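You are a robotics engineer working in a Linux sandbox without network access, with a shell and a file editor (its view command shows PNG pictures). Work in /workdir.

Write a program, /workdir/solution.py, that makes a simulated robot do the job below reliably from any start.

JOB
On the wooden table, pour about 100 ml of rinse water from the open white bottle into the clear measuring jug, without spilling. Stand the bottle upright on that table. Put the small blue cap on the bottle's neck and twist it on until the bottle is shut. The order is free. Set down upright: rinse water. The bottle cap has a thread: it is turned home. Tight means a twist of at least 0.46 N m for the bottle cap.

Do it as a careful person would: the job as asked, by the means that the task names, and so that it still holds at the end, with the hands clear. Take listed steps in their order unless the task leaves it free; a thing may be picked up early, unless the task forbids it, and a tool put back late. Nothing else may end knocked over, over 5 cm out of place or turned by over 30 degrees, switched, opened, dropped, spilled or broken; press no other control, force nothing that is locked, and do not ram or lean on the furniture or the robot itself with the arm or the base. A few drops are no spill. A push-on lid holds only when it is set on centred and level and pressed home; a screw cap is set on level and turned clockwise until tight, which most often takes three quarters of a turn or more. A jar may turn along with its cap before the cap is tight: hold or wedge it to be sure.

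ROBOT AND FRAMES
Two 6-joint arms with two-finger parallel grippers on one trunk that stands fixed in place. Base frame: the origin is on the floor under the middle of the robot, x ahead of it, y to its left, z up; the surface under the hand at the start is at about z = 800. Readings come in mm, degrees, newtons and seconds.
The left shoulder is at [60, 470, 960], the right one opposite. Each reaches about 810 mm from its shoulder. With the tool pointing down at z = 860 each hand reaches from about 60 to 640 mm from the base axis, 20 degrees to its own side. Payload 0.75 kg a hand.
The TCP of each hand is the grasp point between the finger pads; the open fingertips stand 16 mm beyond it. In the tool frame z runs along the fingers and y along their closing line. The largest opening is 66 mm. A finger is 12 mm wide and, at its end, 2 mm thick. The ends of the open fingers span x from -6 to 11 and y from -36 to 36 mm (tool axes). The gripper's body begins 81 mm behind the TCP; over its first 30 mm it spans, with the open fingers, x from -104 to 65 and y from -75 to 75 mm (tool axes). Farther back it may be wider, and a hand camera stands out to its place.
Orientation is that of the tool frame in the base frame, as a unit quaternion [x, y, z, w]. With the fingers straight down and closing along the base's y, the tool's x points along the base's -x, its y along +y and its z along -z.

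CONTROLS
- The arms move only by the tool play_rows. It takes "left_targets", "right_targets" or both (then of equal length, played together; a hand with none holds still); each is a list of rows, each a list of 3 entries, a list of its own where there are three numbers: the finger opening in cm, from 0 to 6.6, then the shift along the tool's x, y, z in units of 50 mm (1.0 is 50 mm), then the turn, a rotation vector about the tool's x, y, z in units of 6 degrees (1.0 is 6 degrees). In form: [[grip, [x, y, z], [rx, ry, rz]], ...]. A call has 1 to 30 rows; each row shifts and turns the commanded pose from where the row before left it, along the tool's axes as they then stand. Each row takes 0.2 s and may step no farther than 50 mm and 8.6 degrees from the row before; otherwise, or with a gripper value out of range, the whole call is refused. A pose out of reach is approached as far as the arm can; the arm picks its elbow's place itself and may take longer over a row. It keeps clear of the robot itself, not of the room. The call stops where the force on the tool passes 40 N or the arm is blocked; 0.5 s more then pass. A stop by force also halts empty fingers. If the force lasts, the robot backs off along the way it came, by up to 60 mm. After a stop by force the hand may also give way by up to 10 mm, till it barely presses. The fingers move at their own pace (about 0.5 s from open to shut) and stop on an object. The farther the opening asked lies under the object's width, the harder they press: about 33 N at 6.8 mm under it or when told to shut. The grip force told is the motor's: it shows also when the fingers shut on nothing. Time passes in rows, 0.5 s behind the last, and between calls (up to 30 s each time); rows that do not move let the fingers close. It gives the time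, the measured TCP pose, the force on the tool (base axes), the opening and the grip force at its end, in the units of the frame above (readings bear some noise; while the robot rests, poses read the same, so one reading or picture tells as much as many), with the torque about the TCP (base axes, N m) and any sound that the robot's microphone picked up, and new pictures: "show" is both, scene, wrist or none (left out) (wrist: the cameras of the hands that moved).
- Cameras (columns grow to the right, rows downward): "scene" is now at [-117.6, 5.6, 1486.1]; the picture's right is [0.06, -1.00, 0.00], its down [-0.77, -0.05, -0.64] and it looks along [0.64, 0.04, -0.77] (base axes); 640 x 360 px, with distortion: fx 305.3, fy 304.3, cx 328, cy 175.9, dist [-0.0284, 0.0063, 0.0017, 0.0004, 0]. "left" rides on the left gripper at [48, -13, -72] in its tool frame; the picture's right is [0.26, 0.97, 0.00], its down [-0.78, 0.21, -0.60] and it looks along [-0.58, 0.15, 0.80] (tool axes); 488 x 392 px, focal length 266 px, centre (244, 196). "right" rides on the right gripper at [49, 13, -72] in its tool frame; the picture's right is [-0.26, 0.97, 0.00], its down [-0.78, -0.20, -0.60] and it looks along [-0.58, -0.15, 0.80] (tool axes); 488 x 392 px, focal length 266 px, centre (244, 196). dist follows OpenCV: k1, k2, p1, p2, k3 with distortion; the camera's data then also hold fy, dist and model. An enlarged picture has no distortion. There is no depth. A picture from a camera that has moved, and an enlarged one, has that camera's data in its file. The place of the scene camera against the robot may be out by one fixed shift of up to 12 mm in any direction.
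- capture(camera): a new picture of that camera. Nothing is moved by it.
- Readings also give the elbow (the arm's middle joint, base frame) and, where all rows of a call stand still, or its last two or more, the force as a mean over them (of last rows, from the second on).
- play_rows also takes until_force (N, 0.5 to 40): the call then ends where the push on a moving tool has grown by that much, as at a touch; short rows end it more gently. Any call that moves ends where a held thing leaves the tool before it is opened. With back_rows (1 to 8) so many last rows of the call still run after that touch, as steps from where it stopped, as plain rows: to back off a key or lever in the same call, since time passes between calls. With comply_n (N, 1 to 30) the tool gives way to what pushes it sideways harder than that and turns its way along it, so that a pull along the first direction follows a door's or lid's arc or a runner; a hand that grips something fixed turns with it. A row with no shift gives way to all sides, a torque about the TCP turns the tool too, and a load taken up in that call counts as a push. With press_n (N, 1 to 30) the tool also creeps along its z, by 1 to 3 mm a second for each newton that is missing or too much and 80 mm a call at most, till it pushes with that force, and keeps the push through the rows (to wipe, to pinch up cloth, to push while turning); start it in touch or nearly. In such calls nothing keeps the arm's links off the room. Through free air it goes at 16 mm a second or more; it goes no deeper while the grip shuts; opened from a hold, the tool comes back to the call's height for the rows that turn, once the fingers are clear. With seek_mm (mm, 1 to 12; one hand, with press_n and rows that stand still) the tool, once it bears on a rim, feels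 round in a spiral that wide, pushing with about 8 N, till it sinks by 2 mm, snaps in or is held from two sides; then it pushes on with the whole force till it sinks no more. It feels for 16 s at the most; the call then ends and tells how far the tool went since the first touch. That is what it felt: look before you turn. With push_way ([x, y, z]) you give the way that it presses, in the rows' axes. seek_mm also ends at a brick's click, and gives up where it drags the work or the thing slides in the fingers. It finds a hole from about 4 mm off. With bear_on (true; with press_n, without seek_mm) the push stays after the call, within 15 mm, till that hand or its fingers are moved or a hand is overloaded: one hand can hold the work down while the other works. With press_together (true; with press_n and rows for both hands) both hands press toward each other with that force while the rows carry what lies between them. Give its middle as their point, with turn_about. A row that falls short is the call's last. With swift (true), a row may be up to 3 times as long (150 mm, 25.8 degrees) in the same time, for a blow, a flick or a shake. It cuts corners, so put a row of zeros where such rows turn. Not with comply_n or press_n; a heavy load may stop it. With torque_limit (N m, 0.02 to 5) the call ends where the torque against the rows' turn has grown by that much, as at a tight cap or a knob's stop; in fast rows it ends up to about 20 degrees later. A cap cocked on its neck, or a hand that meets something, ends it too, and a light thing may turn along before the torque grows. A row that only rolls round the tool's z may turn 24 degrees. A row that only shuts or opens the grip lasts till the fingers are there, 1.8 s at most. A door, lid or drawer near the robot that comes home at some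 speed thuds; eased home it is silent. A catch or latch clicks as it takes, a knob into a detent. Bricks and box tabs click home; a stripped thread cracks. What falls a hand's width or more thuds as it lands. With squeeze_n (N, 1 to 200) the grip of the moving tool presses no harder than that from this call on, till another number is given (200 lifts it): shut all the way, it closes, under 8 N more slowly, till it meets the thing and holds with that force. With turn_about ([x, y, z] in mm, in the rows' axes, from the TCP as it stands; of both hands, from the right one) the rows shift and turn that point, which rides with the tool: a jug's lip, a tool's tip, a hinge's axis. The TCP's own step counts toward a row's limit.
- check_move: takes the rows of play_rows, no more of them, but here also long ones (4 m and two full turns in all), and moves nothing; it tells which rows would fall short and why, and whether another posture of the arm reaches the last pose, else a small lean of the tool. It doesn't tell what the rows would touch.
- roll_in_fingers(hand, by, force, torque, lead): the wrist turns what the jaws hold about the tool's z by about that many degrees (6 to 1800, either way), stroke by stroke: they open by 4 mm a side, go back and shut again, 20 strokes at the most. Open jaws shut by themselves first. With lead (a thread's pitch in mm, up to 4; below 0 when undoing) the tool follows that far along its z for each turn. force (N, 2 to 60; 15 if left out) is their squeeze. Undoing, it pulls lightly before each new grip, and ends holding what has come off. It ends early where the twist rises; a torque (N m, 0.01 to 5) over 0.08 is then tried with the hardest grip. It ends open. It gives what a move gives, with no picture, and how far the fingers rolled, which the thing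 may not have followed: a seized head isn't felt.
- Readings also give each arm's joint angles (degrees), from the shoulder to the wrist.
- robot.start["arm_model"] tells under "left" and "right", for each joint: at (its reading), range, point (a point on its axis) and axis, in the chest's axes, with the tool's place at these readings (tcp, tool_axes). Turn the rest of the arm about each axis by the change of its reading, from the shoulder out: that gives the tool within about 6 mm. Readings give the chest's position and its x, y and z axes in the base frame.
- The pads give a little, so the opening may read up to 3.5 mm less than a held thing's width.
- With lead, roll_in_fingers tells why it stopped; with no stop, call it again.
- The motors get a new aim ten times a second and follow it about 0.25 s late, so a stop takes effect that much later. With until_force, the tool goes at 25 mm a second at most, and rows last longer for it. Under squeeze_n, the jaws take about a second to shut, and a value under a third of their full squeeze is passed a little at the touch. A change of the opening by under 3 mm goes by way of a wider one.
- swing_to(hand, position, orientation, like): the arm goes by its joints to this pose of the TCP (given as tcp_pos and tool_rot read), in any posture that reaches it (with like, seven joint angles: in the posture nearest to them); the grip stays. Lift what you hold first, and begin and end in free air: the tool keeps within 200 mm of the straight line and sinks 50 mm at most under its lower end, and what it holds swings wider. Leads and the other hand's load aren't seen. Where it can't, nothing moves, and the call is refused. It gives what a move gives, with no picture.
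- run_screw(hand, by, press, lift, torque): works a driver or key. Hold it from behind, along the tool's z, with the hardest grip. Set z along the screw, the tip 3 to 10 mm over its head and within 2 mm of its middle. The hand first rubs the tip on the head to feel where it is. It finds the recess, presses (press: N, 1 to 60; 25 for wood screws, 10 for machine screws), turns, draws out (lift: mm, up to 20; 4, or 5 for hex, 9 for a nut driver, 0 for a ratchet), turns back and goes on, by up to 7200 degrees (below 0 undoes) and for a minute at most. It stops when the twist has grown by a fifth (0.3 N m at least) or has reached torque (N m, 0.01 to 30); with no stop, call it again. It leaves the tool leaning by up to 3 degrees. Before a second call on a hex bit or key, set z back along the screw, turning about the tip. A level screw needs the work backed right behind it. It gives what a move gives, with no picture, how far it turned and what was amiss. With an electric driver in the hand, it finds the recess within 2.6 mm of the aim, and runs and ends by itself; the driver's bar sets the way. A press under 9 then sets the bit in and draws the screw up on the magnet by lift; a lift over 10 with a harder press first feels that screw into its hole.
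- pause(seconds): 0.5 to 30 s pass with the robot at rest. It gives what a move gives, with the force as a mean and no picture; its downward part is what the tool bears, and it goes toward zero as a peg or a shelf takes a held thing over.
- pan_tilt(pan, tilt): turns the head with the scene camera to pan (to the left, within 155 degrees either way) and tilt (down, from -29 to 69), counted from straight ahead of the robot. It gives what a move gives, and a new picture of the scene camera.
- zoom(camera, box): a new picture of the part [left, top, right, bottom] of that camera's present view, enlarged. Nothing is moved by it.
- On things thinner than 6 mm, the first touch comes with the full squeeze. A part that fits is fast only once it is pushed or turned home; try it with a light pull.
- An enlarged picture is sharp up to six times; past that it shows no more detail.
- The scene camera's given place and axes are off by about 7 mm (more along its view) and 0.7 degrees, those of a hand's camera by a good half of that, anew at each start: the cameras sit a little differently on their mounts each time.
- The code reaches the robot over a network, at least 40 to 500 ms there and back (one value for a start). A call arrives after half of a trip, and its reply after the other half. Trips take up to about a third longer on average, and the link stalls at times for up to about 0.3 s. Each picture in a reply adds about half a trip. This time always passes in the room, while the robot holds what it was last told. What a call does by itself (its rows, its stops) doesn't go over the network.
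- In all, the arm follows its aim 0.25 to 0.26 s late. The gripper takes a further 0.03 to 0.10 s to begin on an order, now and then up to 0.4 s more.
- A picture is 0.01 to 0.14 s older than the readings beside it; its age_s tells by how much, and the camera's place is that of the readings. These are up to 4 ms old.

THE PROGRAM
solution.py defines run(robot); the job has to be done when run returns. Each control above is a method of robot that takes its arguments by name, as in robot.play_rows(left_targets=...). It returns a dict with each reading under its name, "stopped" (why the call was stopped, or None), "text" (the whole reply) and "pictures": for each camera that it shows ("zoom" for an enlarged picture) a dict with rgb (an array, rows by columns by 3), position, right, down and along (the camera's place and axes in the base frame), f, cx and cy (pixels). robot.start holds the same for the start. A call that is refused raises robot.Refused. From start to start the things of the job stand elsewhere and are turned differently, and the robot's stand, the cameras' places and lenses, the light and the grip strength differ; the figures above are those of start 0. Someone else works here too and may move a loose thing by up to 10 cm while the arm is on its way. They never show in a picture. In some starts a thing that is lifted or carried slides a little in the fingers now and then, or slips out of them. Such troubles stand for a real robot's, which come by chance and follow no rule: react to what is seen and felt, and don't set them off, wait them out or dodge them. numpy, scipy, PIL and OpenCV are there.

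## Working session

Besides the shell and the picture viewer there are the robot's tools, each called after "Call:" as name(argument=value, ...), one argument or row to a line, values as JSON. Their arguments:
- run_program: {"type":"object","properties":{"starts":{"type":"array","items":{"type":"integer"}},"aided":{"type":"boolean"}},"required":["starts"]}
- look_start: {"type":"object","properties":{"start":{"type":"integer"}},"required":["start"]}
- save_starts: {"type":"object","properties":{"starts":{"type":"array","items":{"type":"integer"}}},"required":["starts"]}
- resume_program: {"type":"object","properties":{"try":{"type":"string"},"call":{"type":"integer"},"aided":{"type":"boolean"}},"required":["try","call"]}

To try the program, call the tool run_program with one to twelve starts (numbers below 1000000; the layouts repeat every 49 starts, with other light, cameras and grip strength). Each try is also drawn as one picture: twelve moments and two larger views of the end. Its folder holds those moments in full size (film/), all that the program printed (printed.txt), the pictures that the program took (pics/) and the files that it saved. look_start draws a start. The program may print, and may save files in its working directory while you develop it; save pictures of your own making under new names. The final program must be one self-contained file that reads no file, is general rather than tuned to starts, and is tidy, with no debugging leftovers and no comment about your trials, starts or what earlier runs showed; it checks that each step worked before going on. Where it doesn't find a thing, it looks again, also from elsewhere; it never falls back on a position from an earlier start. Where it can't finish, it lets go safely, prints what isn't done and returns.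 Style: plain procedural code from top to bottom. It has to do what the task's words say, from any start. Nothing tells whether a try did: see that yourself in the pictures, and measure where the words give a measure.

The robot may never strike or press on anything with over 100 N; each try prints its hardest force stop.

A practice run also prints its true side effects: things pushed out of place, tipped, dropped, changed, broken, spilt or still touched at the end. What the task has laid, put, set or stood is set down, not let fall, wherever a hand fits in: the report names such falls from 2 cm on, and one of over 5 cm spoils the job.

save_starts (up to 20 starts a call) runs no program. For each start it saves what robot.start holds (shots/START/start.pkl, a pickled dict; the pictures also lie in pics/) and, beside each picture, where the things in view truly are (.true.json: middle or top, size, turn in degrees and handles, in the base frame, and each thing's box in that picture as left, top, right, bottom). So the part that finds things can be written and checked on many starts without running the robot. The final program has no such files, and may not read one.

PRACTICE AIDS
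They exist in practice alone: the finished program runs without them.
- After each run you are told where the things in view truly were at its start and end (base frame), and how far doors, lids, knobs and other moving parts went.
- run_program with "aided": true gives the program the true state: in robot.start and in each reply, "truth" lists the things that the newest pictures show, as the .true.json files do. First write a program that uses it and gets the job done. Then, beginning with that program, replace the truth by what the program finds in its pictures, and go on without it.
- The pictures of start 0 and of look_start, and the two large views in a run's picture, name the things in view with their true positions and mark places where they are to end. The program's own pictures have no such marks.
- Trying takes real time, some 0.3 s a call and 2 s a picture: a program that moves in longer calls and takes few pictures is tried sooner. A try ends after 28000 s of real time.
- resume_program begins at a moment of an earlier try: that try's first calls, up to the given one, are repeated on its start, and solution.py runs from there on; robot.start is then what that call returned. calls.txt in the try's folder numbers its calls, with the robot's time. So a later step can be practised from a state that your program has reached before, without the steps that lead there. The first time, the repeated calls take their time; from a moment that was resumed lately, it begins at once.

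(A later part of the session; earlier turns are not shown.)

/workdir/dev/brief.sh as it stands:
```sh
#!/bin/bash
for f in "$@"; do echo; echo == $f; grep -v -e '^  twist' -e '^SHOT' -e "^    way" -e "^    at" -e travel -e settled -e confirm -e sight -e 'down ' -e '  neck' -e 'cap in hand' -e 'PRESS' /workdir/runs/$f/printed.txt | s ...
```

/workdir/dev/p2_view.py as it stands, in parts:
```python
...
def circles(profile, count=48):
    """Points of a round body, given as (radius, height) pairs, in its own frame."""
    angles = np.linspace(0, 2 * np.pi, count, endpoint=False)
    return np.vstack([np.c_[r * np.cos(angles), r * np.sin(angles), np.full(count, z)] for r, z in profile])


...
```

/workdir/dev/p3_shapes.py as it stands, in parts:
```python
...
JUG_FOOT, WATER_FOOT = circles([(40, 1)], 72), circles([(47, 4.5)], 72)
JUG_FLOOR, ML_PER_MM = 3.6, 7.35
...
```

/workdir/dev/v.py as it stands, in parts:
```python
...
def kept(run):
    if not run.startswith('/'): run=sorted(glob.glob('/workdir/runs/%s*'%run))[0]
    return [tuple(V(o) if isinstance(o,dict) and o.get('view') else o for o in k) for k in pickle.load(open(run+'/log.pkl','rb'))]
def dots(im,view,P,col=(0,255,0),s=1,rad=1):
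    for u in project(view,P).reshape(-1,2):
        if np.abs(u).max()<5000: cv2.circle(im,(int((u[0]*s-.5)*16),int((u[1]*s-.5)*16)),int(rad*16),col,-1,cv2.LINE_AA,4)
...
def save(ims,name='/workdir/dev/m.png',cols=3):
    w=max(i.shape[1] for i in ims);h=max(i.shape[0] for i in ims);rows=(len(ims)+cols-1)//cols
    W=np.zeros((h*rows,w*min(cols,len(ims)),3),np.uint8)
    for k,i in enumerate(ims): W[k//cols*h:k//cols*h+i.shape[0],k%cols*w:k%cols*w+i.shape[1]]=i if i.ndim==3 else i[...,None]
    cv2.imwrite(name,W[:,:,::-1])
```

Call:
run_program(
  starts=[0,1,2,18,34,7],
)

```text
start 0: the program ran to its end; ended at 793 s after 427 calls; force stops 0; side effects: none; picture: runs/040_start0/film.png
truly, at the start (base frame, mm): rinse water bottle middle [464.0, 37.0, 894.0], turned -25.0 degrees; measuring jug middle [719.0, -169.0, 872.0], turned -81.0 degrees; ring stand top [850.0, 50.0, 800.0], turned -90.0 degrees; bottle cap middle [420.0, 180.0, 808.0], turned -90.0 degrees
truly, at the end (base frame, mm): rinse water bottle middle [345.0, 84.0, 894.0], turned -36.0 degrees; measuring jug middle [719.0, -169.0, 872.0], turned -81.0 degrees; ring stand top [850.0, 50.0, 800.0], turned -90.0 degrees; bottle cap middle [345.0, 84.0, 984.0], turned 99.0 degrees
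nd 0.66 [ 0.1 -0.8 17.7] lean [-0.2  0.1] pivot [-0.   0.5] 36.1 723.8
seated? [-0.  -0.3 -8. ] [-0.2  0.1] 723.8
CHECKPOINT seated call 386 clock 723.8 cpu 168 wall 907
  twist 12.0 0.07 [-0.09, 0.06, 0.11] 35.8 53.1 [345.1  82.7 997.4] 948.6
  twist 24.0 0.07 [-0.06, 0.11, -0.03] 35.8 53.1 [344.8  82.7 997.3] 948.6
  twist 36.0 0.12 [-0.05, -0.02, -0.08] 35.8 52.7 [344.7  82.8 997.2] 948.6
  twist 48.0 0.1 [-0.06, 0.12, 0.03] 35.8 52.7 [344.4  83.  997. ] 948.5
  twist 60.0 0.07 [0.0, 0.05, -0.04] 35.8 52.7 [344.3  83.3 996.9] 948.6
  twist 72.0 0.09 [-0.02, 0.08, 0.02] 35.8 52.7 [344.3  83.5 996.7] 948.6
  twist 84.0 0.07 [-0.01, 0.12, -0.03] 35.8 52.7 [344.3  83.9 996.6] 948.6
  twist 96.0 0.11 [-0.02, 0.12, 0.02] 35.8 53.0 [344.5  84.3 996.5] 948.7
  twist 108.0 0.06 [-0.08, 0.08, -0.01] 35.8 53.0 [344.9  84.5 996.3] 948.7
  twist 120.0 0.12 [-0.07, 0.32, 0.15] 36.0 53.0 [345.3  84.8 996.2] 948.7
  twist 132.0 0.11 [-0.03, 0.2, -0.04] 36.0 53.0 [345.7  85.2 996.2] 948.8
  twist 144.0 0.1 [0.0, 0.09, 0.08] 36.0 53.0 [346.1  85.4 996.1] 948.8
  twist 156.0 0.03 [-0.01, 0.13, 0.04] 36.0 53.0 [346.4  85.8 996.3] 948.8
  twist 168.0 0.07 [-0.01, 0.14, 0.07] 36.0 53.0 [346.7  86.1 996.1] 948.8
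  twist 180.0 0.08 [0.03, 0.05, -0.09] 36.0 53.0 [347.4  86.4 995.9] 948.8
  twist 192.0 0.11 [-0.06, 0.09, -0.02] 36.0 53.0 [347.7  86.5 995.6] 948.8
  twist 204.0 0.1 [-0.04, 0.07, 0.02] 36.0 53.0 [348.2  86.5 995.5] 948.8
  twist 216.0 0.09 [-0.04, 0.06, -0.08] 36.0 53.0 [348.3  86.5 995.3] 948.7
  twist 228.0 0.13 [-0.05, 0.09, -0.01] 36.0 53.0 [348.4  86.5 995.2] 948.6
  twist 240.0 0.13 [0.14, -0.14, -0.22] 36.0 53.2 [348.1  86.6 995.1] 948.9
  twist 252.0 0.5 [0.08, -0.19, -0.52] 36.0 53.2 [348.1  86.7 994.8] 948.9
  twist 257.0 0.66 [0.07, -0.07, -0.59] 36.0 52.9 [348.3  86.7 994.7] 948.9
  twist 262.0 0.69 [0.09, -0.13, -0.58] 36.0 52.6 [348.5  86.7 994.7] 949.4
  twist 267.0 0.36 [0.07, 0.25, -0.33] 36.0 50.8 [348.9  87.1 994.7] 951.0
  twist 272.0 0.92 [0.08, 0.25, -0.72] 36.0 50.8 [348.9  87.  994.7] 951.0
  cap in hand 0.55 [-0.4 -0.9 17.1] lean [0.3 0.3] pivot [ 0.1 -0.3] 36.0 762.4
twisted 0.9170932460186693 272.0
  travel left [  0. -12.  80.   0. 100.   0.] [10]
  travel right [  0. -12.  80.   0. 100.   0.] [10]
  confirm bottle scene 0.89 [346.   85.8 800. ]
  confirm bottle scene 0.86 [346.1  85.7 800. ]
final 0.64 [ 0.2  0.2 -1. ] [-0.1  0.1]
Done: about 104 ml are poured, the bottle stands upright and its cap is tight.
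cpu 170 wall 981 calls 427

start 1: the program ran to its end; ended at 494 s after 290 calls; force stops 0; side effects: none; picture: runs/040_start1/film.png
truly, at the start (base frame, mm): rinse water bottle middle [568.0, 61.0, 894.0], turned 11.0 degrees; measuring jug middle [705.0, -197.0, 872.0], turned 45.0 degrees; ring stand top [900.0, 50.0, 800.0], turned -90.0 degrees; bottle cap middle [470.0, 180.0, 808.0], turned -90.0 degrees
truly, at the end (base frame, mm): rinse water bottle middle [377.0, 122.0, 894.0], turned 24.0 degrees; measuring jug middle [705.0, -197.0, 872.0], turned 45.0 degrees; ring stand top [900.0, 50.0, 800.0], turned -90.0 degrees; bottle cap middle [377.0, 122.0, 984.0], turned 111.0 degrees
1 120.8 988.4] cap-neck [ 1.4 -2.1  5.1]
  cap in hand 0.67 [ 0.2  0.5 18.3] lean [0.  1.3] pivot [-1.3 -0.5] 36.0 429.9
seated? [-1.   0.6 -9. ] [0.  1.3] 429.9
CHECKPOINT seated call 250 clock 429.9 cpu 101 wall 666
  twist 12.0 0.06 [0.0, -0.23, -0.09] 36.0 53.1 [379.7 121.6 997.6] 944.4
  twist 24.0 0.07 [0.01, -0.2, -0.08] 36.0 53.1 [379.7 121.5 997.4] 944.4
  twist 36.0 0.08 [0.01, -0.19, -0.15] 36.0 53.1 [379.3 121.4 997.1] 944.4
  twist 48.0 0.08 [-0.06, -0.2, -0.04] 36.0 53.1 [379.3 121.5 997. ] 944.5
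  twist 60.0 0.1 [0.04, -0.16, -0.07] 36.0 53.1 [379.1 121.5 996.8] 944.5
  twist 72.0 0.07 [-0.07, -0.15, -0.1] 36.0 53.1 [379.1 121.6 996.7] 944.5
  twist 84.0 0.05 [-0.01, -0.22, -0.07] 35.9 53.1 [379.  122.  996.5] 944.5
  twist 96.0 0.04 [-0.01, -0.15, -0.07] 35.9 53.1 [379.  122.1 996.4] 944.5
  twist 108.0 0.08 [-0.07, -0.1, -0.05] 35.9 53.1 [379.  122.1 996.3] 944.5
  twist 120.0 0.07 [-0.04, -0.11, -0.12] 35.9 53.1 [379.  122.1 996.1] 944.5
  twist 132.0 0.06 [-0.03, -0.18, -0.1] 36.0 53.1 [378.9 121.7 996. ] 944.5
  twist 144.0 0.06 [-0.02, -0.14, -0.12] 36.0 53.0 [379.  121.7 995.9] 944.5
  twist 156.0 0.07 [-0.03, -0.15, -0.15] 36.0 53.0 [379.  121.7 995.8] 944.6
  twist 168.0 0.09 [-0.03, -0.13, -0.11] 36.0 53.0 [379.  121.7 995.6] 944.6
  twist 180.0 0.09 [-0.06, -0.1, -0.07] 36.0 53.0 [379.  121.8 995.5] 944.5
  twist 192.0 0.06 [-0.1, -0.11, -0.05] 36.0 53.0 [379.  121.9 995.1] 944.5
  twist 204.0 0.07 [-0.07, -0.07, -0.03] 36.0 53.0 [379.1 121.8 995. ] 944.6
  twist 216.0 0.09 [-0.05, -0.13, -0.12] 36.0 53.0 [379.  121.8 994.8] 944.6
  twist 228.0 0.06 [-0.05, -0.1, -0.06] 36.0 53.0 [379.  121.8 994.7] 944.6
  twist 240.0 0.11 [-0.08, -0.04, -0.08] 36.0 53.0 [379.2 121.9 994.5] 944.6
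  twist 252.0 0.46 [-0.07, -0.1, -0.25] 36.0 53.0 [379.3 121.8 994.4] 944.5
  twist 257.0 0.54 [-0.09, -0.05, -0.34] 36.0 52.9 [379.2 122.  994.3] 944.6
  twist 262.0 0.71 [-0.07, 0.05, -0.45] 36.0 52.7 [379.2 122.3 994.1] 944.7
  twist 267.0 0.82 [-0.06, 0.17, -0.36] 36.0 52.4 [379.3 122.8 994.3] 945.0
  cap in hand 0.59 [ 0.3  0.3 17.5] lean [-0.3  0.2] pivot [-0.3 -0.3] 36.0 464.7
twisted 0.8155486778503555 267.0
  travel left [  0. -12.  80.   0. 100.   0.] [10]
  travel right [  0. -12.  80.   0. 100.   0.] [10]
  confirm bottle scene 0.81 [379.5 123.7 800. ]
  confirm bottle scene 0.83 [379.5 123.8 800. ]
final 0.67 [ 1.   0.3 -2.9] [-0.4  1.5]
Done: about 95 ml are poured, the bottle stands upright and its cap is tight.
cpu 102 wall 730 calls 290

start 2: the program ran to its end; ended at 477 s after 253 calls; force stops 0; side effects: none; picture: runs/040_start2/film.png
truly, at the start (base frame, mm): rinse water bottle middle [347.0, 49.0, 894.0], turned 135.0 degrees; measuring jug middle [423.0, -134.0, 872.0], turned 52.0 degrees; ring stand top [950.0, 150.0, 800.0], turned -90.0 degrees
truly, at the end (base frame, mm): rinse water bottle middle [373.0, 123.0, 894.0], turned 155.0 degrees; measuring jug middle [423.0, -134.0, 872.0], turned 52.0 degrees; ring stand top [950.0, 150.0, 800.0], turned -90.0 degrees; bottle cap middle [373.0, 123.0, 984.0], turned 137.0 degrees
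0 0.11 [-0.03, -0.14, -0.41] 36.3 54.6 [384.6 122.7 995.1] 941.6
  twist 36.0 0.08 [-0.03, -0.16, -0.37] 36.3 54.6 [384.8 122.7 995.2] 941.6
  twist 48.0 0.07 [-0.13, -0.21, -0.05] 36.3 54.6 [384.9 122.6 994.6] 941.7
  twist 60.0 0.08 [-0.12, -0.22, -0.09] 36.3 54.6 [384.9 122.6 994.5] 941.7
  twist 72.0 0.06 [-0.09, -0.26, -0.14] 36.3 54.5 [384.8 122.6 994.4] 941.9
  twist 84.0 0.11 [-0.06, -0.26, -0.24] 36.3 54.5 [384.8 122.5 994.3] 941.9
  twist 96.0 0.07 [-0.06, -0.28, -0.23] 36.3 54.5 [384.6 122.5 994.2] 941.9
  twist 108.0 0.08 [-0.01, -0.29, -0.28] 36.3 54.5 [384.5 122.4 994.1] 941.9
  twist 120.0 0.06 [-0.05, -0.17, -0.16] 36.3 54.4 [384.3 122.  994.1] 942.1
  twist 132.0 0.13 [-0.05, -0.14, -0.21] 36.3 54.4 [384.2 121.9 994. ] 942.1
  twist 144.0 0.09 [-0.03, -0.16, -0.2] 36.3 54.4 [384.  121.7 993.9] 942.1
  twist 156.0 0.09 [-0.06, -0.11, -0.13] 36.3 54.4 [383.8 121.6 993.8] 942.1
  twist 168.0 0.12 [-0.04, -0.12, -0.13] 36.3 54.4 [383.6 121.4 993.5] 942.1
  twist 180.0 0.09 [-0.06, -0.11, -0.15] 36.3 54.4 [383.4 121.3 993.4] 942.1
  twist 192.0 0.09 [-0.05, -0.14, -0.19] 36.3 54.4 [383.2 121.2 993.2] 942.1
  twist 204.0 0.12 [-0.06, -0.12, -0.2] 36.3 54.4 [383.1 121.4 993.3] 942.1
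  twist 216.0 0.11 [-0.06, -0.13, -0.19] 36.3 54.3 [382.9 121.4 993.2] 942.1
  twist 228.0 0.08 [-0.05, -0.14, -0.2] 36.3 54.3 [382.8 121.5 993. ] 942.1
  twist 240.0 0.07 [-0.05, -0.06, -0.14] 36.3 54.3 [382.8 121.5 992.9] 942.1
  twist 252.0 0.45 [-0.16, 0.11, -0.15] 36.3 54.4 [382.9 121.8 992.6] 942.2
  twist 257.0 0.53 [-0.07, 0.13, -0.27] 36.3 53.9 [383.1 122.1 992.6] 942.5
  twist 262.0 0.64 [-0.06, 0.13, -0.35] 36.3 53.9 [383.2 122.3 992.6] 942.7
  twist 267.0 0.75 [0.0, 0.16, -0.46] 36.2 53.4 [383.3 122.5 992.7] 942.9
  twist 272.0 0.66 [-0.02, 0.1, -0.41] 36.2 53.4 [384.3 123.  992.8] 943.0
  twist 277.0 0.5 [0.04, 0.08, -0.29] 35.8 53.4 [384.6 123.2 993. ] 943.0
  twist 282.0 0.72 [0.03, 0.08, -0.49] 35.5 53.4 [384.4 122.9 993. ] 943.0
  twist 287.0 0.53 [0.13, 0.06, -0.55] 35.5 52.0 [384.4 123.  993.1] 944.3
  cap in hand 0.61 [-1.2  0.3 18.4] lean [0.1 0.8] pivot [ 0.2 -0.6] 35.5 444.8
twisted 0.7492304330826377 287.0
  travel left [  0. -12.  80.   0. 100.   0.] [10]
  travel right [  0. -12.  80.   0. 100.   0.] [10]
  confirm bottle scene 0.7 [385.4 124.5 800. ]
  confirm bottle scene 0.72 [385.4 124.5 800. ]
final 0.67 [ 1.3  0.3 -3.5] [-0.4  1.5]
Done: about 112 ml are poured, the bottle stands upright and its cap is tight.
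cpu 100 wall 707 calls 253

start 18: the program ran to its end; ended at 560 s after 281 calls; force stops 0; side effects: none; picture: runs/040_start18/film.png
truly, at the start (base frame, mm): rinse water bottle middle [562.0, 71.0, 894.0], turned -119.0 degrees; measuring jug middle [568.0, -130.0, 872.0], turned 107.0 degrees; ring stand top [1000.0, 50.0, 800.0], turned -90.0 degrees
truly, at the end (base frame, mm): rinse water bottle middle [432.0, 141.0, 894.0], turned -102.0 degrees; measuring jug middle [568.0, -130.0, 872.0], turned 107.0 degrees; ring stand top [1000.0, 50.0, 800.0], turned -90.0 degrees; bottle cap middle [432.0, 141.0, 984.0], turned 102.0 degrees
-2.7] 484.2
CHECKPOINT seated call 239 clock 484.2 cpu 101 wall 705
  twist 12.0 0.05 [-0.02, 0.07, -0.06] 36.0 53.4 [429.9 139.7 997.7] 944.4
  twist 24.0 0.1 [-0.09, 0.11, -0.02] 36.0 53.4 [430.3 140.1 997.7] 944.4
  twist 36.0 0.11 [-0.11, 0.07, -0.06] 36.0 53.4 [430.7 140.2 997.6] 944.4
  twist 48.0 0.09 [-0.04, -0.05, -0.11] 36.0 53.4 [430.8 140.4 997.5] 944.5
  twist 60.0 0.07 [-0.04, -0.04, -0.11] 36.0 53.4 [430.9 140.2 997.2] 944.3
  twist 72.0 0.12 [-0.35, 0.03, 0.23] 36.0 53.4 [430.9 140.2 997.1] 944.4
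  twist 84.0 0.11 [-0.22, -0.15, 0.03] 36.0 53.4 [430.7 140.  996.9] 944.6
  twist 96.0 0.12 [-0.21, -0.12, 0.0] 36.0 53.4 [430.6 139.7 996.9] 944.6
  twist 108.0 0.1 [-0.13, -0.15, -0.01] 36.0 53.4 [430.6 139.5 996.5] 944.3
  twist 120.0 0.12 [-0.16, -0.08, -0.08] 36.0 53.1 [430.3 139.2 996.4] 944.4
  twist 132.0 0.08 [-0.16, -0.05, -0.1] 36.0 53.1 [430.  138.9 996.4] 944.4
  twist 144.0 0.05 [-0.12, -0.16, -0.14] 36.0 53.1 [429.8 138.5 996.3] 944.4
  twist 156.0 0.12 [-0.1, -0.17, -0.11] 36.0 53.1 [429.5 138.2 996.2] 944.5
  twist 168.0 0.08 [-0.16, -0.12, -0.02] 36.0 53.1 [429.1 137.9 996. ] 944.5
  twist 180.0 0.05 [-0.18, -0.12, -0.04] 36.0 53.1 [428.7 137.7 995.9] 944.5
  twist 192.0 0.06 [-0.09, -0.12, -0.04] 36.0 53.1 [428.4 137.5 995.7] 944.5
  twist 204.0 0.09 [-0.09, -0.13, -0.08] 36.0 53.1 [428.2 137.3 995.6] 944.6
  twist 216.0 0.07 [-0.09, -0.15, -0.1] 36.0 53.0 [428.1 137.4 995.7] 944.6
  twist 228.0 0.07 [-0.1, -0.11, -0.04] 36.0 53.0 [428.  137.4 995.6] 944.6
  twist 240.0 0.08 [-0.07, -0.1, -0.02] 36.0 53.0 [427.8 137.6 995.5] 944.6
  twist 252.0 0.42 [-0.13, -0.06, -0.28] 36.0 53.0 [427.8 137.7 995.4] 944.8
  twist 257.0 0.62 [-0.16, 0.03, -0.4] 36.0 53.0 [427.8 137.8 995.3] 944.9
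  twist 262.0 0.67 [-0.16, 0.21, -0.36] 36.0 53.2 [427.6 138.2 995.3] 945.1
  twist 267.0 0.53 [-0.04, 0.11, -0.36] 36.0 52.1 [428.1 138.5 995.2] 945.9
  twist 272.0 0.71 [0.17, -0.01, -0.85] 36.0 50.8 [429.  139.5 994.9] 946.9
  twist 277.0 0.96 [0.12, 0.06, -0.91] 36.0 50.8 [429.1 139.7 994.9] 947.0
  cap in hand 0.63 [-0.1  0.5 20.7] lean [-1.   1.1] pivot [-0.6 -1. ] 36.0 526.9
twisted 0.9555672324197426 277.0
  travel left [  0. -12.  80.   0. 100.   0.] [10]
  travel right [  0. -12.  80.   0. 100.   0.] [10]
  confirm bottle scene 0.69 [433.2 139.8 800. ]
  confirm bottle scene 0.69 [433.2 139.7 800. ]
final 0.57 [ 0.3  0.2 -3.1] [ 0.4 -2.3]
Done: about 144 ml are poured, the bottle stands upright and its cap is tight.
cpu 103 wall 782 calls 281

start 34: the program ran to its end; ended at 534 s after 283 calls; force stops 0; side effects: none; picture: runs/040_start34/film.png
truly, at the start (base frame, mm): rinse water bottle middle [639.0, 313.0, 894.0], turned 39.0 degrees; measuring jug middle [698.0, 129.0, 872.0], turned -53.0 degrees; ring stand top [850.0, 250.0, 800.0], turned -90.0 degrees; bottle cap middle [420.0, 380.0, 808.0], turned -90.0 degrees
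truly, at the end (base frame, mm): rinse water bottle middle [423.0, 165.0, 894.0], turned 25.0 degrees; measuring jug middle [698.0, 129.0, 872.0], turned -53.0 degrees; ring stand top [850.0, 250.0, 800.0], turned -90.0 degrees; bottle cap middle [423.0, 165.0, 984.0], turned 132.0 degrees
-0.6 -8.4] [-0.1 -0.1] 461.7
CHECKPOINT seated call 241 clock 461.7 cpu 104 wall 635
  twist 12.0 0.08 [-0.1, -0.03, 0.03] 35.6 49.3 [419.  158.9 996.2] 950.2
  twist 24.0 0.1 [-0.18, 0.05, 0.03] 35.6 49.3 [418.8 158.9 996.2] 950.2
  twist 36.0 0.11 [-0.08, 0.05, 0.02] 35.6 49.3 [418.9 158.9 996.1] 950.3
  twist 48.0 0.05 [-0.06, 0.01, -0.02] 35.6 49.3 [418.8 158.9 996. ] 950.3
  twist 60.0 0.06 [-0.09, 0.03, -0.01] 35.6 49.3 [418.8 158.9 995.9] 950.3
  twist 72.0 0.09 [-0.09, 0.01, -0.04] 35.6 49.3 [418.8 158.9 995.8] 950.3
  twist 84.0 0.04 [-0.04, 0.03, -0.03] 35.6 49.3 [418.8 159.  995.7] 950.2
  twist 96.0 0.02 [-0.03, 0.06, 0.0] 35.6 49.3 [418.7 159.1 995.6] 950.3
  twist 108.0 0.08 [-0.13, 0.19, 0.03] 35.6 49.3 [418.8 159.1 995.6] 950.3
  twist 120.0 0.08 [-0.07, 0.13, 0.01] 35.6 49.3 [418.9 159.2 995.4] 950.3
  twist 132.0 0.09 [-0.06, 0.1, -0.04] 35.7 49.3 [419.  159.3 995.3] 950.3
  twist 144.0 0.08 [-0.06, 0.07, 0.03] 35.7 49.3 [419.1 159.5 995.2] 950.4
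  twist 156.0 0.05 [-0.03, 0.14, -0.05] 35.7 49.3 [419.1 159.7 994.9] 950.4
  twist 168.0 0.06 [-0.03, 0.13, -0.04] 35.7 49.2 [419.1 159.9 994.7] 950.4
  twist 180.0 0.08 [0.02, 0.02, -0.05] 35.6 49.2 [418.9 160.2 994.8] 950.8
  twist 192.0 0.09 [-0.04, 0.0, 0.05] 35.6 49.2 [418.7 160.3 994.8] 950.9
  twist 204.0 0.12 [-0.06, -0.03, -0.03] 35.6 49.2 [418.9 160.3 994.6] 950.9
  twist 216.0 0.08 [-0.03, -0.12, -0.06] 35.6 49.2 [419.2 160.3 994.4] 950.9
  twist 228.0 0.14 [-0.09, -0.15, -0.01] 35.6 49.2 [419.2 160.3 994.4] 950.9
  twist 240.0 0.08 [-0.03, -0.08, -0.06] 35.6 49.2 [419.2 160.4 994.3] 951.0
  twist 252.0 0.41 [-0.19, 0.0, -0.17] 35.6 49.1 [419.4 160.8 994.1] 951.2
  twist 257.0 0.51 [-0.1, -0.01, -0.32] 35.6 48.3 [419.9 161.3 994.2] 951.2
  twist 262.0 0.62 [-0.08, -0.03, -0.43] 35.6 48.5 [420.2 161.6 994.2] 951.4
  twist 267.0 0.73 [-0.12, 0.06, -0.5] 35.6 48.3 [420.6 161.8 994.1] 951.5
  twist 272.0 0.74 [-0.04, -0.05, -0.45] 35.6 47.8 [420.9 162.1 994.1] 952.2
  twist 277.0 0.92 [-0.09, 0.04, -0.62] 35.7 47.2 [421.1 162.2 994.2] 952.3
  cap in hand 0.52 [-0.5 -0.2 18. ] lean [ 0.9 -1.2] pivot [0.6 1.2] 35.7 502.2
twisted 0.9172309367974019 277.0
  travel left [  0. -12.  80.   0. 100.   0.] [10]
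  travel right [  0. -12.  80.   0. 100.   0.] [10]
  confirm bottle scene 0.84 [423.3 161.7 800. ]
  confirm bottle scene 0.8 [423.5 161.8 800. ]
final 0.6 [ 0.4  0.3 -2.6] [ 0.4 -0.9]
Done: about 106 ml are poured, the bottle stands upright and its cap is tight.
cpu 105 wall 705 calls 283

start 7: the program ran to its end; ended at 511 s after 298 calls; force stops 0; side effects: none; picture: runs/040_start7/film.png
truly, at the start (base frame, mm): rinse water bottle middle [581.0, 84.0, 894.0], turned -117.0 degrees; measuring jug middle [610.0, -126.0, 872.0], turned -81.0 degrees; ring stand top [1000.0, 100.0, 800.0], turned -90.0 degrees
truly, at the end (base frame, mm): rinse water bottle middle [434.0, 136.0, 894.0], turned -122.0 degrees; measuring jug middle [610.0, -126.0, 872.0], turned -81.0 degrees; ring stand top [1000.0, 100.0, 800.0], turned -90.0 degrees; bottle cap middle [434.0, 136.0, 984.0], turned 148.0 degrees
 60.0 0.1 [0.04, -0.16, -0.11] 36.5 52.4 [430.8 132.7 994.7] 948.5
  twist 72.0 0.1 [0.0, -0.11, -0.09] 36.5 52.4 [431.  132.5 994.5] 948.4
  twist 84.0 0.08 [-0.01, -0.19, -0.09] 36.5 52.4 [431.3 132.3 994.5] 948.4
  twist 96.0 0.11 [-0.09, 0.06, -0.12] 36.5 52.4 [431.2 132.4 994.4] 948.5
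  twist 108.0 0.06 [-0.05, -0.09, -0.12] 36.5 52.4 [431.2 132.4 994.2] 948.5
  twist 120.0 0.14 [-0.07, -0.04, -0.08] 36.5 52.4 [431.2 132.5 994.1] 948.5
  twist 132.0 0.08 [-0.08, 0.0, -0.07] 36.5 52.4 [431.3 132.5 994. ] 948.6
  twist 144.0 0.11 [-0.05, -0.06, -0.02] 36.5 52.4 [431.1 132.6 993.8] 948.6
  twist 156.0 0.15 [-0.04, -0.06, -0.05] 36.5 52.4 [431.1 132.6 993.7] 948.6
  twist 168.0 0.07 [-0.04, -0.07, 0.01] 36.5 52.4 [431.1 132.6 993.6] 948.6
  twist 180.0 0.08 [0.02, -0.1, -0.04] 36.5 52.4 [431.  132.6 993.5] 948.7
  twist 192.0 0.07 [-0.01, -0.12, 0.03] 36.5 52.4 [431.2 132.5 993.4] 948.6
  twist 204.0 0.12 [-0.03, -0.02, -0.01] 36.5 52.1 [431.2 132.5 993.2] 948.7
  twist 216.0 0.1 [-0.04, 0.02, -0.03] 36.5 52.1 [431.2 132.5 993.1] 948.7
  twist 228.0 0.1 [-0.04, -0.01, -0.03] 36.5 52.1 [431.1 132.5 993.1] 948.8
  twist 240.0 0.09 [-0.02, 0.03, 0.03] 36.5 52.1 [431.1 132.5 993. ] 948.8
  twist 252.0 0.47 [-0.06, 0.04, -0.28] 36.5 52.1 [431.2 132.5 992.9] 948.9
  twist 257.0 0.62 [0.02, 0.01, -0.49] 36.5 52.1 [431.1 132.4 992.8] 948.9
  twist 262.0 0.68 [-0.05, -0.04, -0.53] 36.5 52.1 [431.5 132.7 992.7] 949.0
  twist 267.0 0.68 [-0.09, 0.11, -0.47] 36.4 52.1 [432.4 133.2 992.7] 949.0
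  twist 272.0 0.6 [-0.15, 0.11, -0.39] 36.1 51.6 [433.  133.6 993. ] 949.0
  twist 277.0 0.72 [-0.17, 0.15, -0.54] 35.7 51.6 [432.5 133.6 993.2] 949.2
  twist 282.0 0.76 [-0.1, 0.05, -0.52] 35.7 51.5 [433.3 133.8 993.2] 949.2
  twist 287.0 0.74 [-0.11, 0.12, -0.57] 35.7 51.7 [433.9 134.7 993.4] 949.4
  twist 292.0 0.52 [-0.17, 0.05, -0.39] 35.2 51.7 [434.6 135.2 993.7] 949.6
  twist 297.0 0.59 [-0.16, -0.05, -0.46] 34.7 51.5 [435.  135.3 994. ] 950.0
  twist 302.0 0.46 [-0.15, 0.04, -0.43] 34.1 51.4 [436.1 135.2 993.9] 949.9
  cap in hand 0.41 [-7.3  0.1 15.1] lean [-2.4 20.5] pivot [ -4.2 -20.7] 34.1 480.4
twisted 0.7609670364849587 302.0
  travel left [  0. -12.  80.   0. 100.   0.] [10]
  travel right [  0. -12.  80.   0. 100.   0.] [10]
  confirm bottle scene 0.87 [433.5 134.3 800. ]
  confirm bottle scene 0.88 [433.5 134.3 800. ]
final 0.71 [ 1.1  0.3 -2.4] [-0.1  0.9]
Done: about 97 ml are poured, the bottle stands upright and its cap is tight.
cpu 115 wall 758 calls 298
```

```bash
cd /workdir && dev/brief.sh 040_start0 040_start1 040_start2 040_start18 040_start34 040_start7; grep -h PRESS runs/040_*/printed.txt | cut -c1-260
```

```text
== 040_start0

calibrated 0.21 [-0.5 -0.58 -0.39 -6.57 -6.99 18.45] [-0.65 0.12 -0.42 0.24 1.33 -1.39] [ 2.85 0.36 -0.36 -7.1 -1.89 4.21]
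CHECKPOINT calibrated call 56 clock 180.8 cpu 70 wall 223
pour plan (ease=0.21, hand='right', grip=(ease=1.0, place=([466.94, 39.58, 800. ]), yaw=81.39), end=(place=([574.52 , -84.78, 800. ]), yaw=65.82, sense=-1, watcher='left', , ease=0.22)) 180.8
gripped right 29.6 33.3 214.4 [0.7|29.6] c0 [1.2|29.6]
STOPPED right stopped in row 6 (right hand): the held thing left the tool; the commanded pose is now the 219.5 [1.7, 1.8, -1.8] [ 36.7 37.2 83.9 127.9 53.4 42.9]
DROPPED 219.5
pour plan (ease=0.21, hand='right', grip=(ease=1.0, place=([465.17, 40.57, 800. ]), yaw=81.56), end=(place=([574.52 , -84.78, 800. ]), yaw=65.82, sense=-1, watcher='left', , ease=0.22)) 231.9
gripped right 29.9 33.3 252.6 [-0.6|29.9] c0 [15.6|30.9]
pour plan (ease=0.21, hand='right', grip=(ease=1.0, place=([465.43, 40.56, 800. ]), yaw=81.54), end=(place=([574.52 , -84.78, 800. ]), yaw=65.82, sense=-1, watcher='left', , ease=0.22)) 270.5
gripped right 29.3 33.2 292.7 [1.8|29.3] c0 [2.2|29.3] c0 [2.3|29.3] c1 [2.3|29.3] c2 [9.2|28.3]
pour plan (ease=0.20, hand='right', grip=(ease=0.88, place=([580.73, -78.06, 800. ]), yaw=56.96), end=(place=([574.52 , -84.78, 800. ]), yaw=65.82, sense=-1, watcher='left', , ease=0.22)) 323.6
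gripped right 29.7 33.3 341.2 [0.4|29.7] c0 [1.2|29.7] c0 [1.2|29.7] c1 [1.1|29.7] [1.2|29.7] SW SW [1.5|29.7]
 tilted 81.5 81.88 [-31.9 13.4 237.7] 29.7 29.7 369.9 L=71.3 L=71.3 [1.5|29.7]
 tilted 83.13 83.86 [-30.7 13.8 236.8] 29.7 29.7 383.8 L=103.6 L=103.6 SW SW
stand (ease=0.82, hand='right', grip=(ease=1.0, place=([574.52 , -84.78, 800. ]), yaw=65.82), end=(ease=0.84, place=([340., 80., 800.]), yaw=83.01)) c0 [10.1|28.6]
CHECKPOINT poured call 222 clock 430.0 cpu 101 wall 591
move 0.0 (ease=0.83, hand='right', grip=(ease=1.0, place=([586.15, -77.83 , 800. ]), yaw=6.69), end=(ease=0.84, place=([340., 80., 800.]), yaw=13.01))
gripped right 29.6 32.7 515.4 [1.2|29.6] c0 [20.0|28.2]
move 0.0 (ease=0.83, hand='right', grip=(ease=1.0, place=([585.29, -77.53, 800. ]), yaw=6.76), end=(ease=0.84, place=([340., 80., 800.]), yaw=13.01))
gripped right 29.7 32.6 611.3 [-0.5|29.7] c0 [-0.1|29.7] c0 [-0.2|29.7] c1 [-0.1|29.7] c2 [5.3|28.7] c3 [5.3|28.7]
cap plan (ease=0.85, hold=(ease=1.0, place=([343.44, 83.20, 800. ]), yaw=22.87), grip=(ease=0.72, hand='left', yaw=6.45, lean=0)) 651.5
holding right 54.3 9.4 -0.1
holding right 53.8 7.8 -0.0 679.9
cap gripped 36.1 697.5
seated? [-0. -0.3 -8. ] [-0.2 0.1] 723.8
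CHECKPOINT seated call 386 clock 723.8 cpu 168 wall 907
twisted 0.91 272.0
final 0.64 [ 0.2 0.2 -1. ] [-0.1 0.1]
Done: about 104 ml are poured, the bottle stands upright and its cap is tight.
cpu 170 wall 981 calls 427
== 040_start1

calibrated 0.17 [ 0.36 -0.59 -0.58 -6.87 -9.82 10.71] [-1.6 -0.02 -0.38 3.2 1.01 1.92] [ 0.3 0.03 -0.01 0.08 -1.83 -2.51]
CHECKPOINT calibrated call 57 clock 170.4 cpu 66 wall 212
pour plan (ease=0.65, hand='right', grip=(ease=0.52, place=([571.93, 64.51, 800. ]), yaw=66.23), end=(place=([ 571.68 , -105.49, 800. ]), yaw=52.72, sense=-1, watcher='left', , ease=0.94)) 170.4
gripped right 30.2 33.5 198.8 [0.8|30.2] c0d [1.5|30.2] c1 [1.8|30.2] c1 [1.9|30.2] c2 [1.8|30.2] [1.8|30.2] SW SW [2.1|30.0]
 tilted 81.5 81.57 [-28.6 21.7 234.9] 30.0 30.0 230.2 L=66.2 L=64.7 [3.6|30.0]
 tilted 83.12 83.2 [-28.1 21.7 231.4] 30.0 30.0 242.9 L=75.7 L=75.0 [3.8|30.0]
 tilted 84.23 84.53 [-27.5 21.7 229.6] 30.0 30.0 255.9 L=94.8 L=94.8 SW SW
stand (ease=0.67, hand='right', grip=(ease=1.0, place=([ 571.68 , -105.49, 800. ]), yaw=52.72), end=(ease=0.70, place=([380., 120., 800.]), yaw=81.52)) c0 [3.8|29.9] c1 [3.7|29.9] c2 [3.7|29.9] c3 [3.7|29.9]
CHECKPOINT poured call 150 clock 305.4 cpu 87 wall 522
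move 0.0 (ease=0.70, hand='left', grip=(ease=1.0, place=([390.89, 130.92 , 800. ]), yaw=-115.69), end=(ease=0.70, place=([380., 120., 800.]), yaw=-117.56))
gripped left 30.5 33.4 344.6 [0.5|30.5] c0 [0.6|30.5] c0 [0.5|30.5] c1 [0.6|30.5]
cap plan (ease=0.94, hold=(ease=0.87, place=([378.63 , 119.43, 800. ]), yaw=31.60), grip=(ease=0.28, hand='left', yaw=10.12, lean=0)) 366.6
holding right 54.0 9.1 -0.7
holding right 53.4 8.2 -0.1 390.2
cap gripped 36.0 401.9
seated? [-1. 0.6 -9. ] [0. 1.3] 429.9
CHECKPOINT seated call 250 clock 429.9 cpu 101 wall 666
twisted 0.81 267.0
final 0.67 [ 1. 0.3 -2.9] [-0.4 1.5]
Done: about 95 ml are poured, the bottle stands upright and its cap is tight.
cpu 102 wall 730 calls 290
== 040_start2

calibrated 0.23 [ 0.59 -0.02 -0.65 15.22 -0.46 -1.49] [-0.12 0.33 -0.33 -0.12 -2.43 0.2 ] [ 1.11 0.49 -0.58 -2.6 -3.03 6.26]
CHECKPOINT calibrated call 55 clock 180.7 cpu 73 wall 241
pour plan (ease=0.74, hand='right', grip=(ease=1.0, place=([359.15, 50.55, 800. ]), yaw=10.11), end=(place=([392.24, 14.07, 800. ]), yaw=11.88, sense=-1, watcher='left', , ease=0.74)) 180.7
gripped right 30.5 32.9 212.8 [0.1|30.5] c0 [0.5|30.5] c0 [0.4|30.5] c1 [0.5|30.5] [0.5|30.5] SW SW [1.3|30.4]
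 tilted 81.5 81.39 [ -8.3 34.1 235.6] 30.4 30.4 238.9 L=41.9 L=41.9 [1.1|30.4]
 tilted 84.18 84.38 [ -8.4 34.1 238.8] 30.4 30.4 252.6 L=86.7 L=87.5 [1.1|30.4]
 tilted 84.8 85.39 [ -8.3 33.3 241.4] 30.4 30.4 266.6 L=111.7 L=111.7 SW SW
stand (ease=0.78, hand='right', grip=(ease=1.0, place=([392.24, 14.07, 800. ]), yaw=11.88), end=(ease=0.82, place=([380., 120., 800.]), yaw=41.52)) c0 [7.6|29.1] c1 [7.5|29.1] c2 [7.4|29.1]
CHECKPOINT poured call 140 clock 305.5 cpu 85 wall 532
cap plan (ease=0.87, hold=(ease=0.86, place=([385.02, 119.59, 800. ]), yaw=31.13), grip=(ease=1.0, hand='left', yaw=-21.82, lean=0)) 314.4
holding right 55.4 8.8 0.4
holding right 54.8 7.8 1.7 353.1
cap gripped 36.2 372.3
seated? [-0.4 0.1 -9.1] [0.2 0.8] 402.6
CHECKPOINT seated call 209 clock 402.6 cpu 98 wall 636
twisted 0.74 287.0
final 0.67 [ 1.3 0.3 -3.5] [-0.4 1.5]
Done: about 112 ml are poured, the bottle stands upright and its cap is tight.
cpu 100 wall 707 calls 253
== 040_start18

calibrated 0.19 [-0.55 -0.01 -0.61 -4.6 3.45 -0.96] [-1.08 -0.02 -0.29 2.58 1.26 -1.71] [ 0.8 0.12 -0.05 -2.03 -0.41 -0. ]
CHECKPOINT calibrated call 55 clock 185.7 cpu 72 wall 236
fetch (ease=0.93, hand='left', yaw=-29.66, lean=15) [540. 200. 845.]
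cap gripped 36.0 213.8
pour plan (ease=0.66, hand='right', grip=(ease=0.55, place=([562.89, 70.36, 800. ]), yaw=27.05), end=(place=([511.55, 4.05, 800. ]), yaw=22.46, sense=-1, watcher='left', , ease=0.95)) 232.7
gripped right 30.6 29.3 258.5 [-0.7|30.6] c0d [0.1|30.7] c1 [3.3|30.9] c1 [3.3|30.9] [3.2|30.8] SW SW [2.7|30.2]
 tilted 81.5 81.82 [-14.9 30.4 239.9] 30.2 30.2 291.4 L=46.3 L=47.0 [2.9|30.2]
 tilted 84.36 84.51 [-18.4 30.6 245. ] 30.2 30.2 307.2 L=76.4 L=76.4 [3.0|30.2]
 tilted 85.49 85.85 [-18.4 29.3 249.5] 30.2 30.2 323.6 L=91.9 L=144.8 L=144.1 SW SW
stand (ease=0.33, hand='right', grip=(ease=1.0, place=([511.55, 4.05, 800. ]), yaw=22.46), end=(ease=0.35, place=([420., 120., 800.]), yaw=48.60)) c0 [3.1|30.1] c1 [3.2|30.1] c2d [3.2|30.1]
CHECKPOINT poured call 168 clock 375.1 cpu 87 wall 585
cap plan (ease=0.48, hold=(ease=0.70, place=([433.85, 132.89, 800. ]), yaw=38.19), grip=(ease=0.79, hand='left', yaw=15.65, lean=0)) 384.3
holding right 54.9 8.0 1.5
holding right 53.8 5.5 2.4 424.1
cap gripped 36.1 446.1
seated? [-2. 1. -8.9] [-1. -2.7] 484.2
CHECKPOINT seated call 239 clock 484.2 cpu 101 wall 705
twisted 0.95 277.0
final 0.57 [ 0.3 0.2 -3.1] [ 0.4 -2.3]
Done: about 144 ml are poured, the bottle stands upright and its cap is tight.
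cpu 103 wall 782 calls 281
== 040_start34

calibrated 0.19 [ 0.22 -0.14 1.17 -15.74 3.84 6.03] [-0.53 0.07 -0.21 2.79 -0.37 -0.04] [-1.02 -0.14 0.07 1.92 1.33 -2.77]
CHECKPOINT calibrated call 56 clock 176.7 cpu 67 wall 214
pour plan (ease=0.70, hand='left', grip=(ease=1.0, place=([641.01, 307.86, 800. ]), yaw=14.40), end=(place=([654.60, 291.46, 800. ]), yaw=11.90, sense=-1, watcher='right', , ease=0.70)) 176.7
gripped left 30.0 30.5 203.2 [0.4|30.0] c0 [0.6|30.0] c0 [0.8|30.0] c1 [0.8|30.0] [0.8|30.0] SW SW [1.7|29.8]
 tilted 81.5 81.58 [ -7.1 38.8 239.8] 29.8 29.8 230.0 L=64.7 L=63.9 [1.8|29.8]
 tilted 83.2 84.08 [-11.8 36.8 239.3] 29.8 29.8 244.2 L=105.8 L=106.6 SW SW
stand (ease=0.80, hand='left', grip=(ease=1.0, place=([654.60, 291.46, 800. ]), yaw=11.90), end=(ease=0.80, place=([420., 160., 800.]), yaw=9.26)) c0 [7.1|28.9] c1 [12.9|28.6]
CHECKPOINT poured call 121 clock 283.5 cpu 78 wall 434
move 0.0 (ease=0.80, hand='left', grip=(ease=1.0, place=([581.48, 246.02, 800. ]), yaw=-83.24), end=(ease=0.80, place=([420., 160., 800.]), yaw=-80.73))
gripped left 30.8 30.2 315.3 [-0.3|30.8] c0 [-0.3|30.8] c0 [-0.3|30.8]
STOPPED left stopped in row 10 (left hand): the held thing left the tool; the commanded pose is now the 322.6 [-9.4, 0.5, -0.2] [ 10. 27.3 104.2 99.5 77.5 46.2]
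DROPPED 322.6
move 0.0 (ease=0.80, hand='left', grip=(ease=1.0, place=([541.17, 225.97, 800. ]), yaw=-96.89), end=(ease=0.80, place=([420., 160., 800.]), yaw=-100.73))
gripped left 30.2 29.8 357.3 [0.4|30.2] c0 [0.5|30.2] c0 [0.6|30.2] c1 [0.6|30.2] c2 [6.9|28.4]
cap plan (ease=0.84, hold=(ease=0.56, place=([417.19, 158.98, 800. ]), yaw=40.40), grip=(ease=1.0, hand='left', yaw=-14.54, lean=0)) 386.6
holding right 51.1 6.3 1.1
holding right 49.9 8.1 2.2 418.3
cap gripped 35.6 433.8
seated? [-0.1 -0.6 -8.4] [-0.1 -0.1] 461.7
CHECKPOINT seated call 241 clock 461.7 cpu 104 wall 635
twisted 0.91 277.0
final 0.6 [ 0.4 0.3 -2.6] [ 0.4 -0.9]
Done: about 106 ml are poured, the bottle stands upright and its cap is tight.
cpu 105 wall 705 calls 283
== 040_start7

calibrated 0.23 [-0.01 0.82 0.31 -4.09 -2.58 11.92] [ 1.68 0.48 -0.63 -3.2 -0.11 -2.51] [-0.51 -0.06 0.28 -0.47 2.7 0.51]
CHECKPOINT calibrated call 55 clock 170.7 cpu 72 wall 229
move 0.10 (ease=0.67, hand='left', grip=(ease=1.0, place=([580.75, 79.38, 800. ]), yaw=-66.87), end=(ease=0.67, place=([500., 120., 800.]), yaw=-68.50))
gripped left 29.8 27.6 203.7 [0.3|29.8] c0 [1.0|29.8] c0 [1.1|29.8] c1 [1.0|29.8]
pour plan (ease=0.51, hand='right', grip=(ease=0.56, place=([503.95, 117.61, 800. ]), yaw=72.92), end=(place=([460.03, -44.96, 800. ]), yaw=63.00, sense=-1, watcher='left', , ease=0.96)) 229.0
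gripped right 30.1 28.4 247.3 [-0.1|30.1] c0d [0.8|30.1] c1 [2.8|29.9] c1 [2.8|29.9] c2 [2.8|29.9] [2.8|29.9] SW SW [3.2|29.9]
 tilted 81.5 81.68 [-30.7 15.6 238.8] 29.9 29.9 277.5 L=52.9 L=52.9 [3.3|29.9]
 tilted 83.9 83.94 [-29.5 14.9 236.4] 29.9 29.9 290.5 L=88.2 L=88.9 [3.4|29.7]
 tilted 84.28 84.26 [-33.8 16.9 235.3] 29.7 29.7 303.3 L=96.3 L=97.0 SW SW
stand (ease=0.35, hand='right', grip=(ease=1.0, place=([460.03, -44.96, 800. ]), yaw=63.00), end=(ease=0.35, place=([420., 120., 800.]), yaw=68.60)) c0 [3.8|29.7] c1 [3.9|29.7] c2d [3.9|29.7]
CHECKPOINT poured call 176 clock 343.9 cpu 97 wall 572
cap plan (ease=0.45, hold=(ease=0.72, place=([433.57, 129.36, 800. ]), yaw=38.06), grip=(ease=0.62, hand='left', yaw=-25.53, lean=0)) 351.3
holding right 52.8 6.8 1.6
holding right 52.8 5.0 1.8 386.5
cap gripped 36.5 412.7
seated? [-0.2 -0.4 -8.1] [ 0.1 -0.2] 437.8
CHECKPOINT seated call 251 clock 437.8 cpu 113 wall 683
twisted 0.76 302.0
final 0.71 [ 1.1 0.3 -2.4] [-0.1 0.9]
Done: about 97 ml are poured, the bottle stands upright and its cap is tight.
cpu 115 wall 758 calls 298
```

```bash
cd /workdir && grep -n -e "level" -e "    at" -e tilted runs/040_start18/printed.txt; cat dev/t35.py; cat dev/v.py | head -40
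```

```text
90:    at 81.68 30.2 287.6
91:    at 81.68 30.2 288.9
92:    at 81.78 30.2 290.1
93:  tilted 81.5 81.82 [-14.9  30.4 239.9] 30.2 30.2 291.4
94:  level left 0.72 [ 572.3 -144.6  800. ] 46.3 0.116 295.8
95:  level left 0.68 [ 572.1 -144.   800. ] 47.0 0.115 298.7
99:    at 83.74 30.2 303.3
100:    at 84.48 30.2 304.6
101:    at 84.48 30.2 305.9
102:  tilted 84.36 84.51 [-18.4  30.6 245. ] 30.2 30.2 307.2
103:  level left 0.68 [ 575.9 -145.   800. ] 76.4 0.112 311.9
104:  level left 0.68 [ 575.9 -144.8  800. ] 76.4 0.116 314.9
108:    at 85.14 30.2 319.6
109:    at 85.33 30.2 321.0
110:    at 85.85 30.2 322.3
111:  tilted 85.49 85.85 [-18.4  29.3 249.5] 30.2 30.2 323.6
112:  level left 0.67 [ 577.4 -147.7  800. ] 91.9 0.114 328.3
113:  level left 0.61 [ 567.5 -142.9  800. ] 144.8 0.117 331.1
114:  level left 0.61 [ 567.2 -142.5  800. ] 144.1 0.112 333.9
from v import *
run=sys.argv[1]; idx=list(map(int,sys.argv[2:]))
H=[k for k in kept(run) if k[0]=='held']
print(len(H))
ims=[]
for i in idx:
    _,h,view,pose,share=H[i]; im=view.rgb.copy()
    dots(im,view,pose[:3]+RING[144:216:2]@leaning(pose[3:]).T)
    cv2.putText(im,'%d'%i,(5,20),0,.7,(255,255,0),2); ims.append(cv2.resize(im,(400,321)))
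save(ims,cols=4)
import pickle,json,sys,time,glob,os
import numpy as np
for _f in sorted(glob.glob('/workdir/dev/p[0-9]_*.py'))+['/workdir/dev/x_log.py']: exec(compile(open(_f).read(),_f,'exec'))
def V(p):
    if 'jpg' in p: p['rgb']=cv2.imdecode(p['jpg'],-1)
    return make_view(p,np.array(p['position']),p['axes'] if 'axes' in p else picture_axes(p))
def kept(run):
    if not run.startswith('/'): run=sorted(glob.glob('/workdir/runs/%s*'%run))[0]
    return [tuple(V(o) if isinstance(o,dict) and o.get('view') else o for o in k) for k in pickle.load(open(run+'/log.pkl','rb'))]
def dots(im,view,P,col=(0,255,0),s=1,rad=1):
    for u in project(view,P).reshape(-1,2):
        if np.abs(u).max()<5000: cv2.circle(im,(int((u[0]*s-.5)*16),int((u[1]*s-.5)*16)),int(rad*16),col,-1,cv2.LINE_AA,4)
def big(view,s=2): return cv2.resize(view.rgb,None,fx=s,fy=s,interpolation=cv2.INTER_CUBIC)
def save(ims,name='/workdir/dev/m.png',cols=3):
    w=max(i.shape[1] for i in ims);h=max(i.shape[0] for i in ims);rows=(len(ims)+cols-1)//cols
    W=np.zeros((h*rows,w*min(cols,len(ims)),3),np.uint8)
    for k,i in enumerate(ims): W[k//cols*h:k//cols*h+i.shape[0],k%cols*w:k%cols*w+i.shape[1]]=i if i.ndim==3 else i[...,None]
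    cv2.imwrite(name,W[:,:,::-1])
```

```bash
cd /workdir/dev && cat > t40.py <<'E'
from v import *
run=sys.argv[1]; idx=list(map(int,sys.argv[2:]))
H=[k for k in kept(run) if k[0]=='level']
print(len(H))
ims=[]
for i in idx or range(len(H)):
    _,cam,view,jug,place,share,ml=H[i]; im=view.rgb.copy()
    dots(im,view,place+WATER_FOOT[::2],(0,255,0))
    lv=ml/ML_PER_MM+JUG_FLOOR
    dots(im,view,place+circles([(47.7+.077*lv,lv)],36),(255,0,0))
    cv2.putText(im,'%d %s %.0f'%(i,cam,ml),(5,20),0,.7,(255,255,0),2); ims.append(im)
save(ims,cols=3)
E
python3 t40.py 040_start18 1 3 4 5 6
```

```text
7
```

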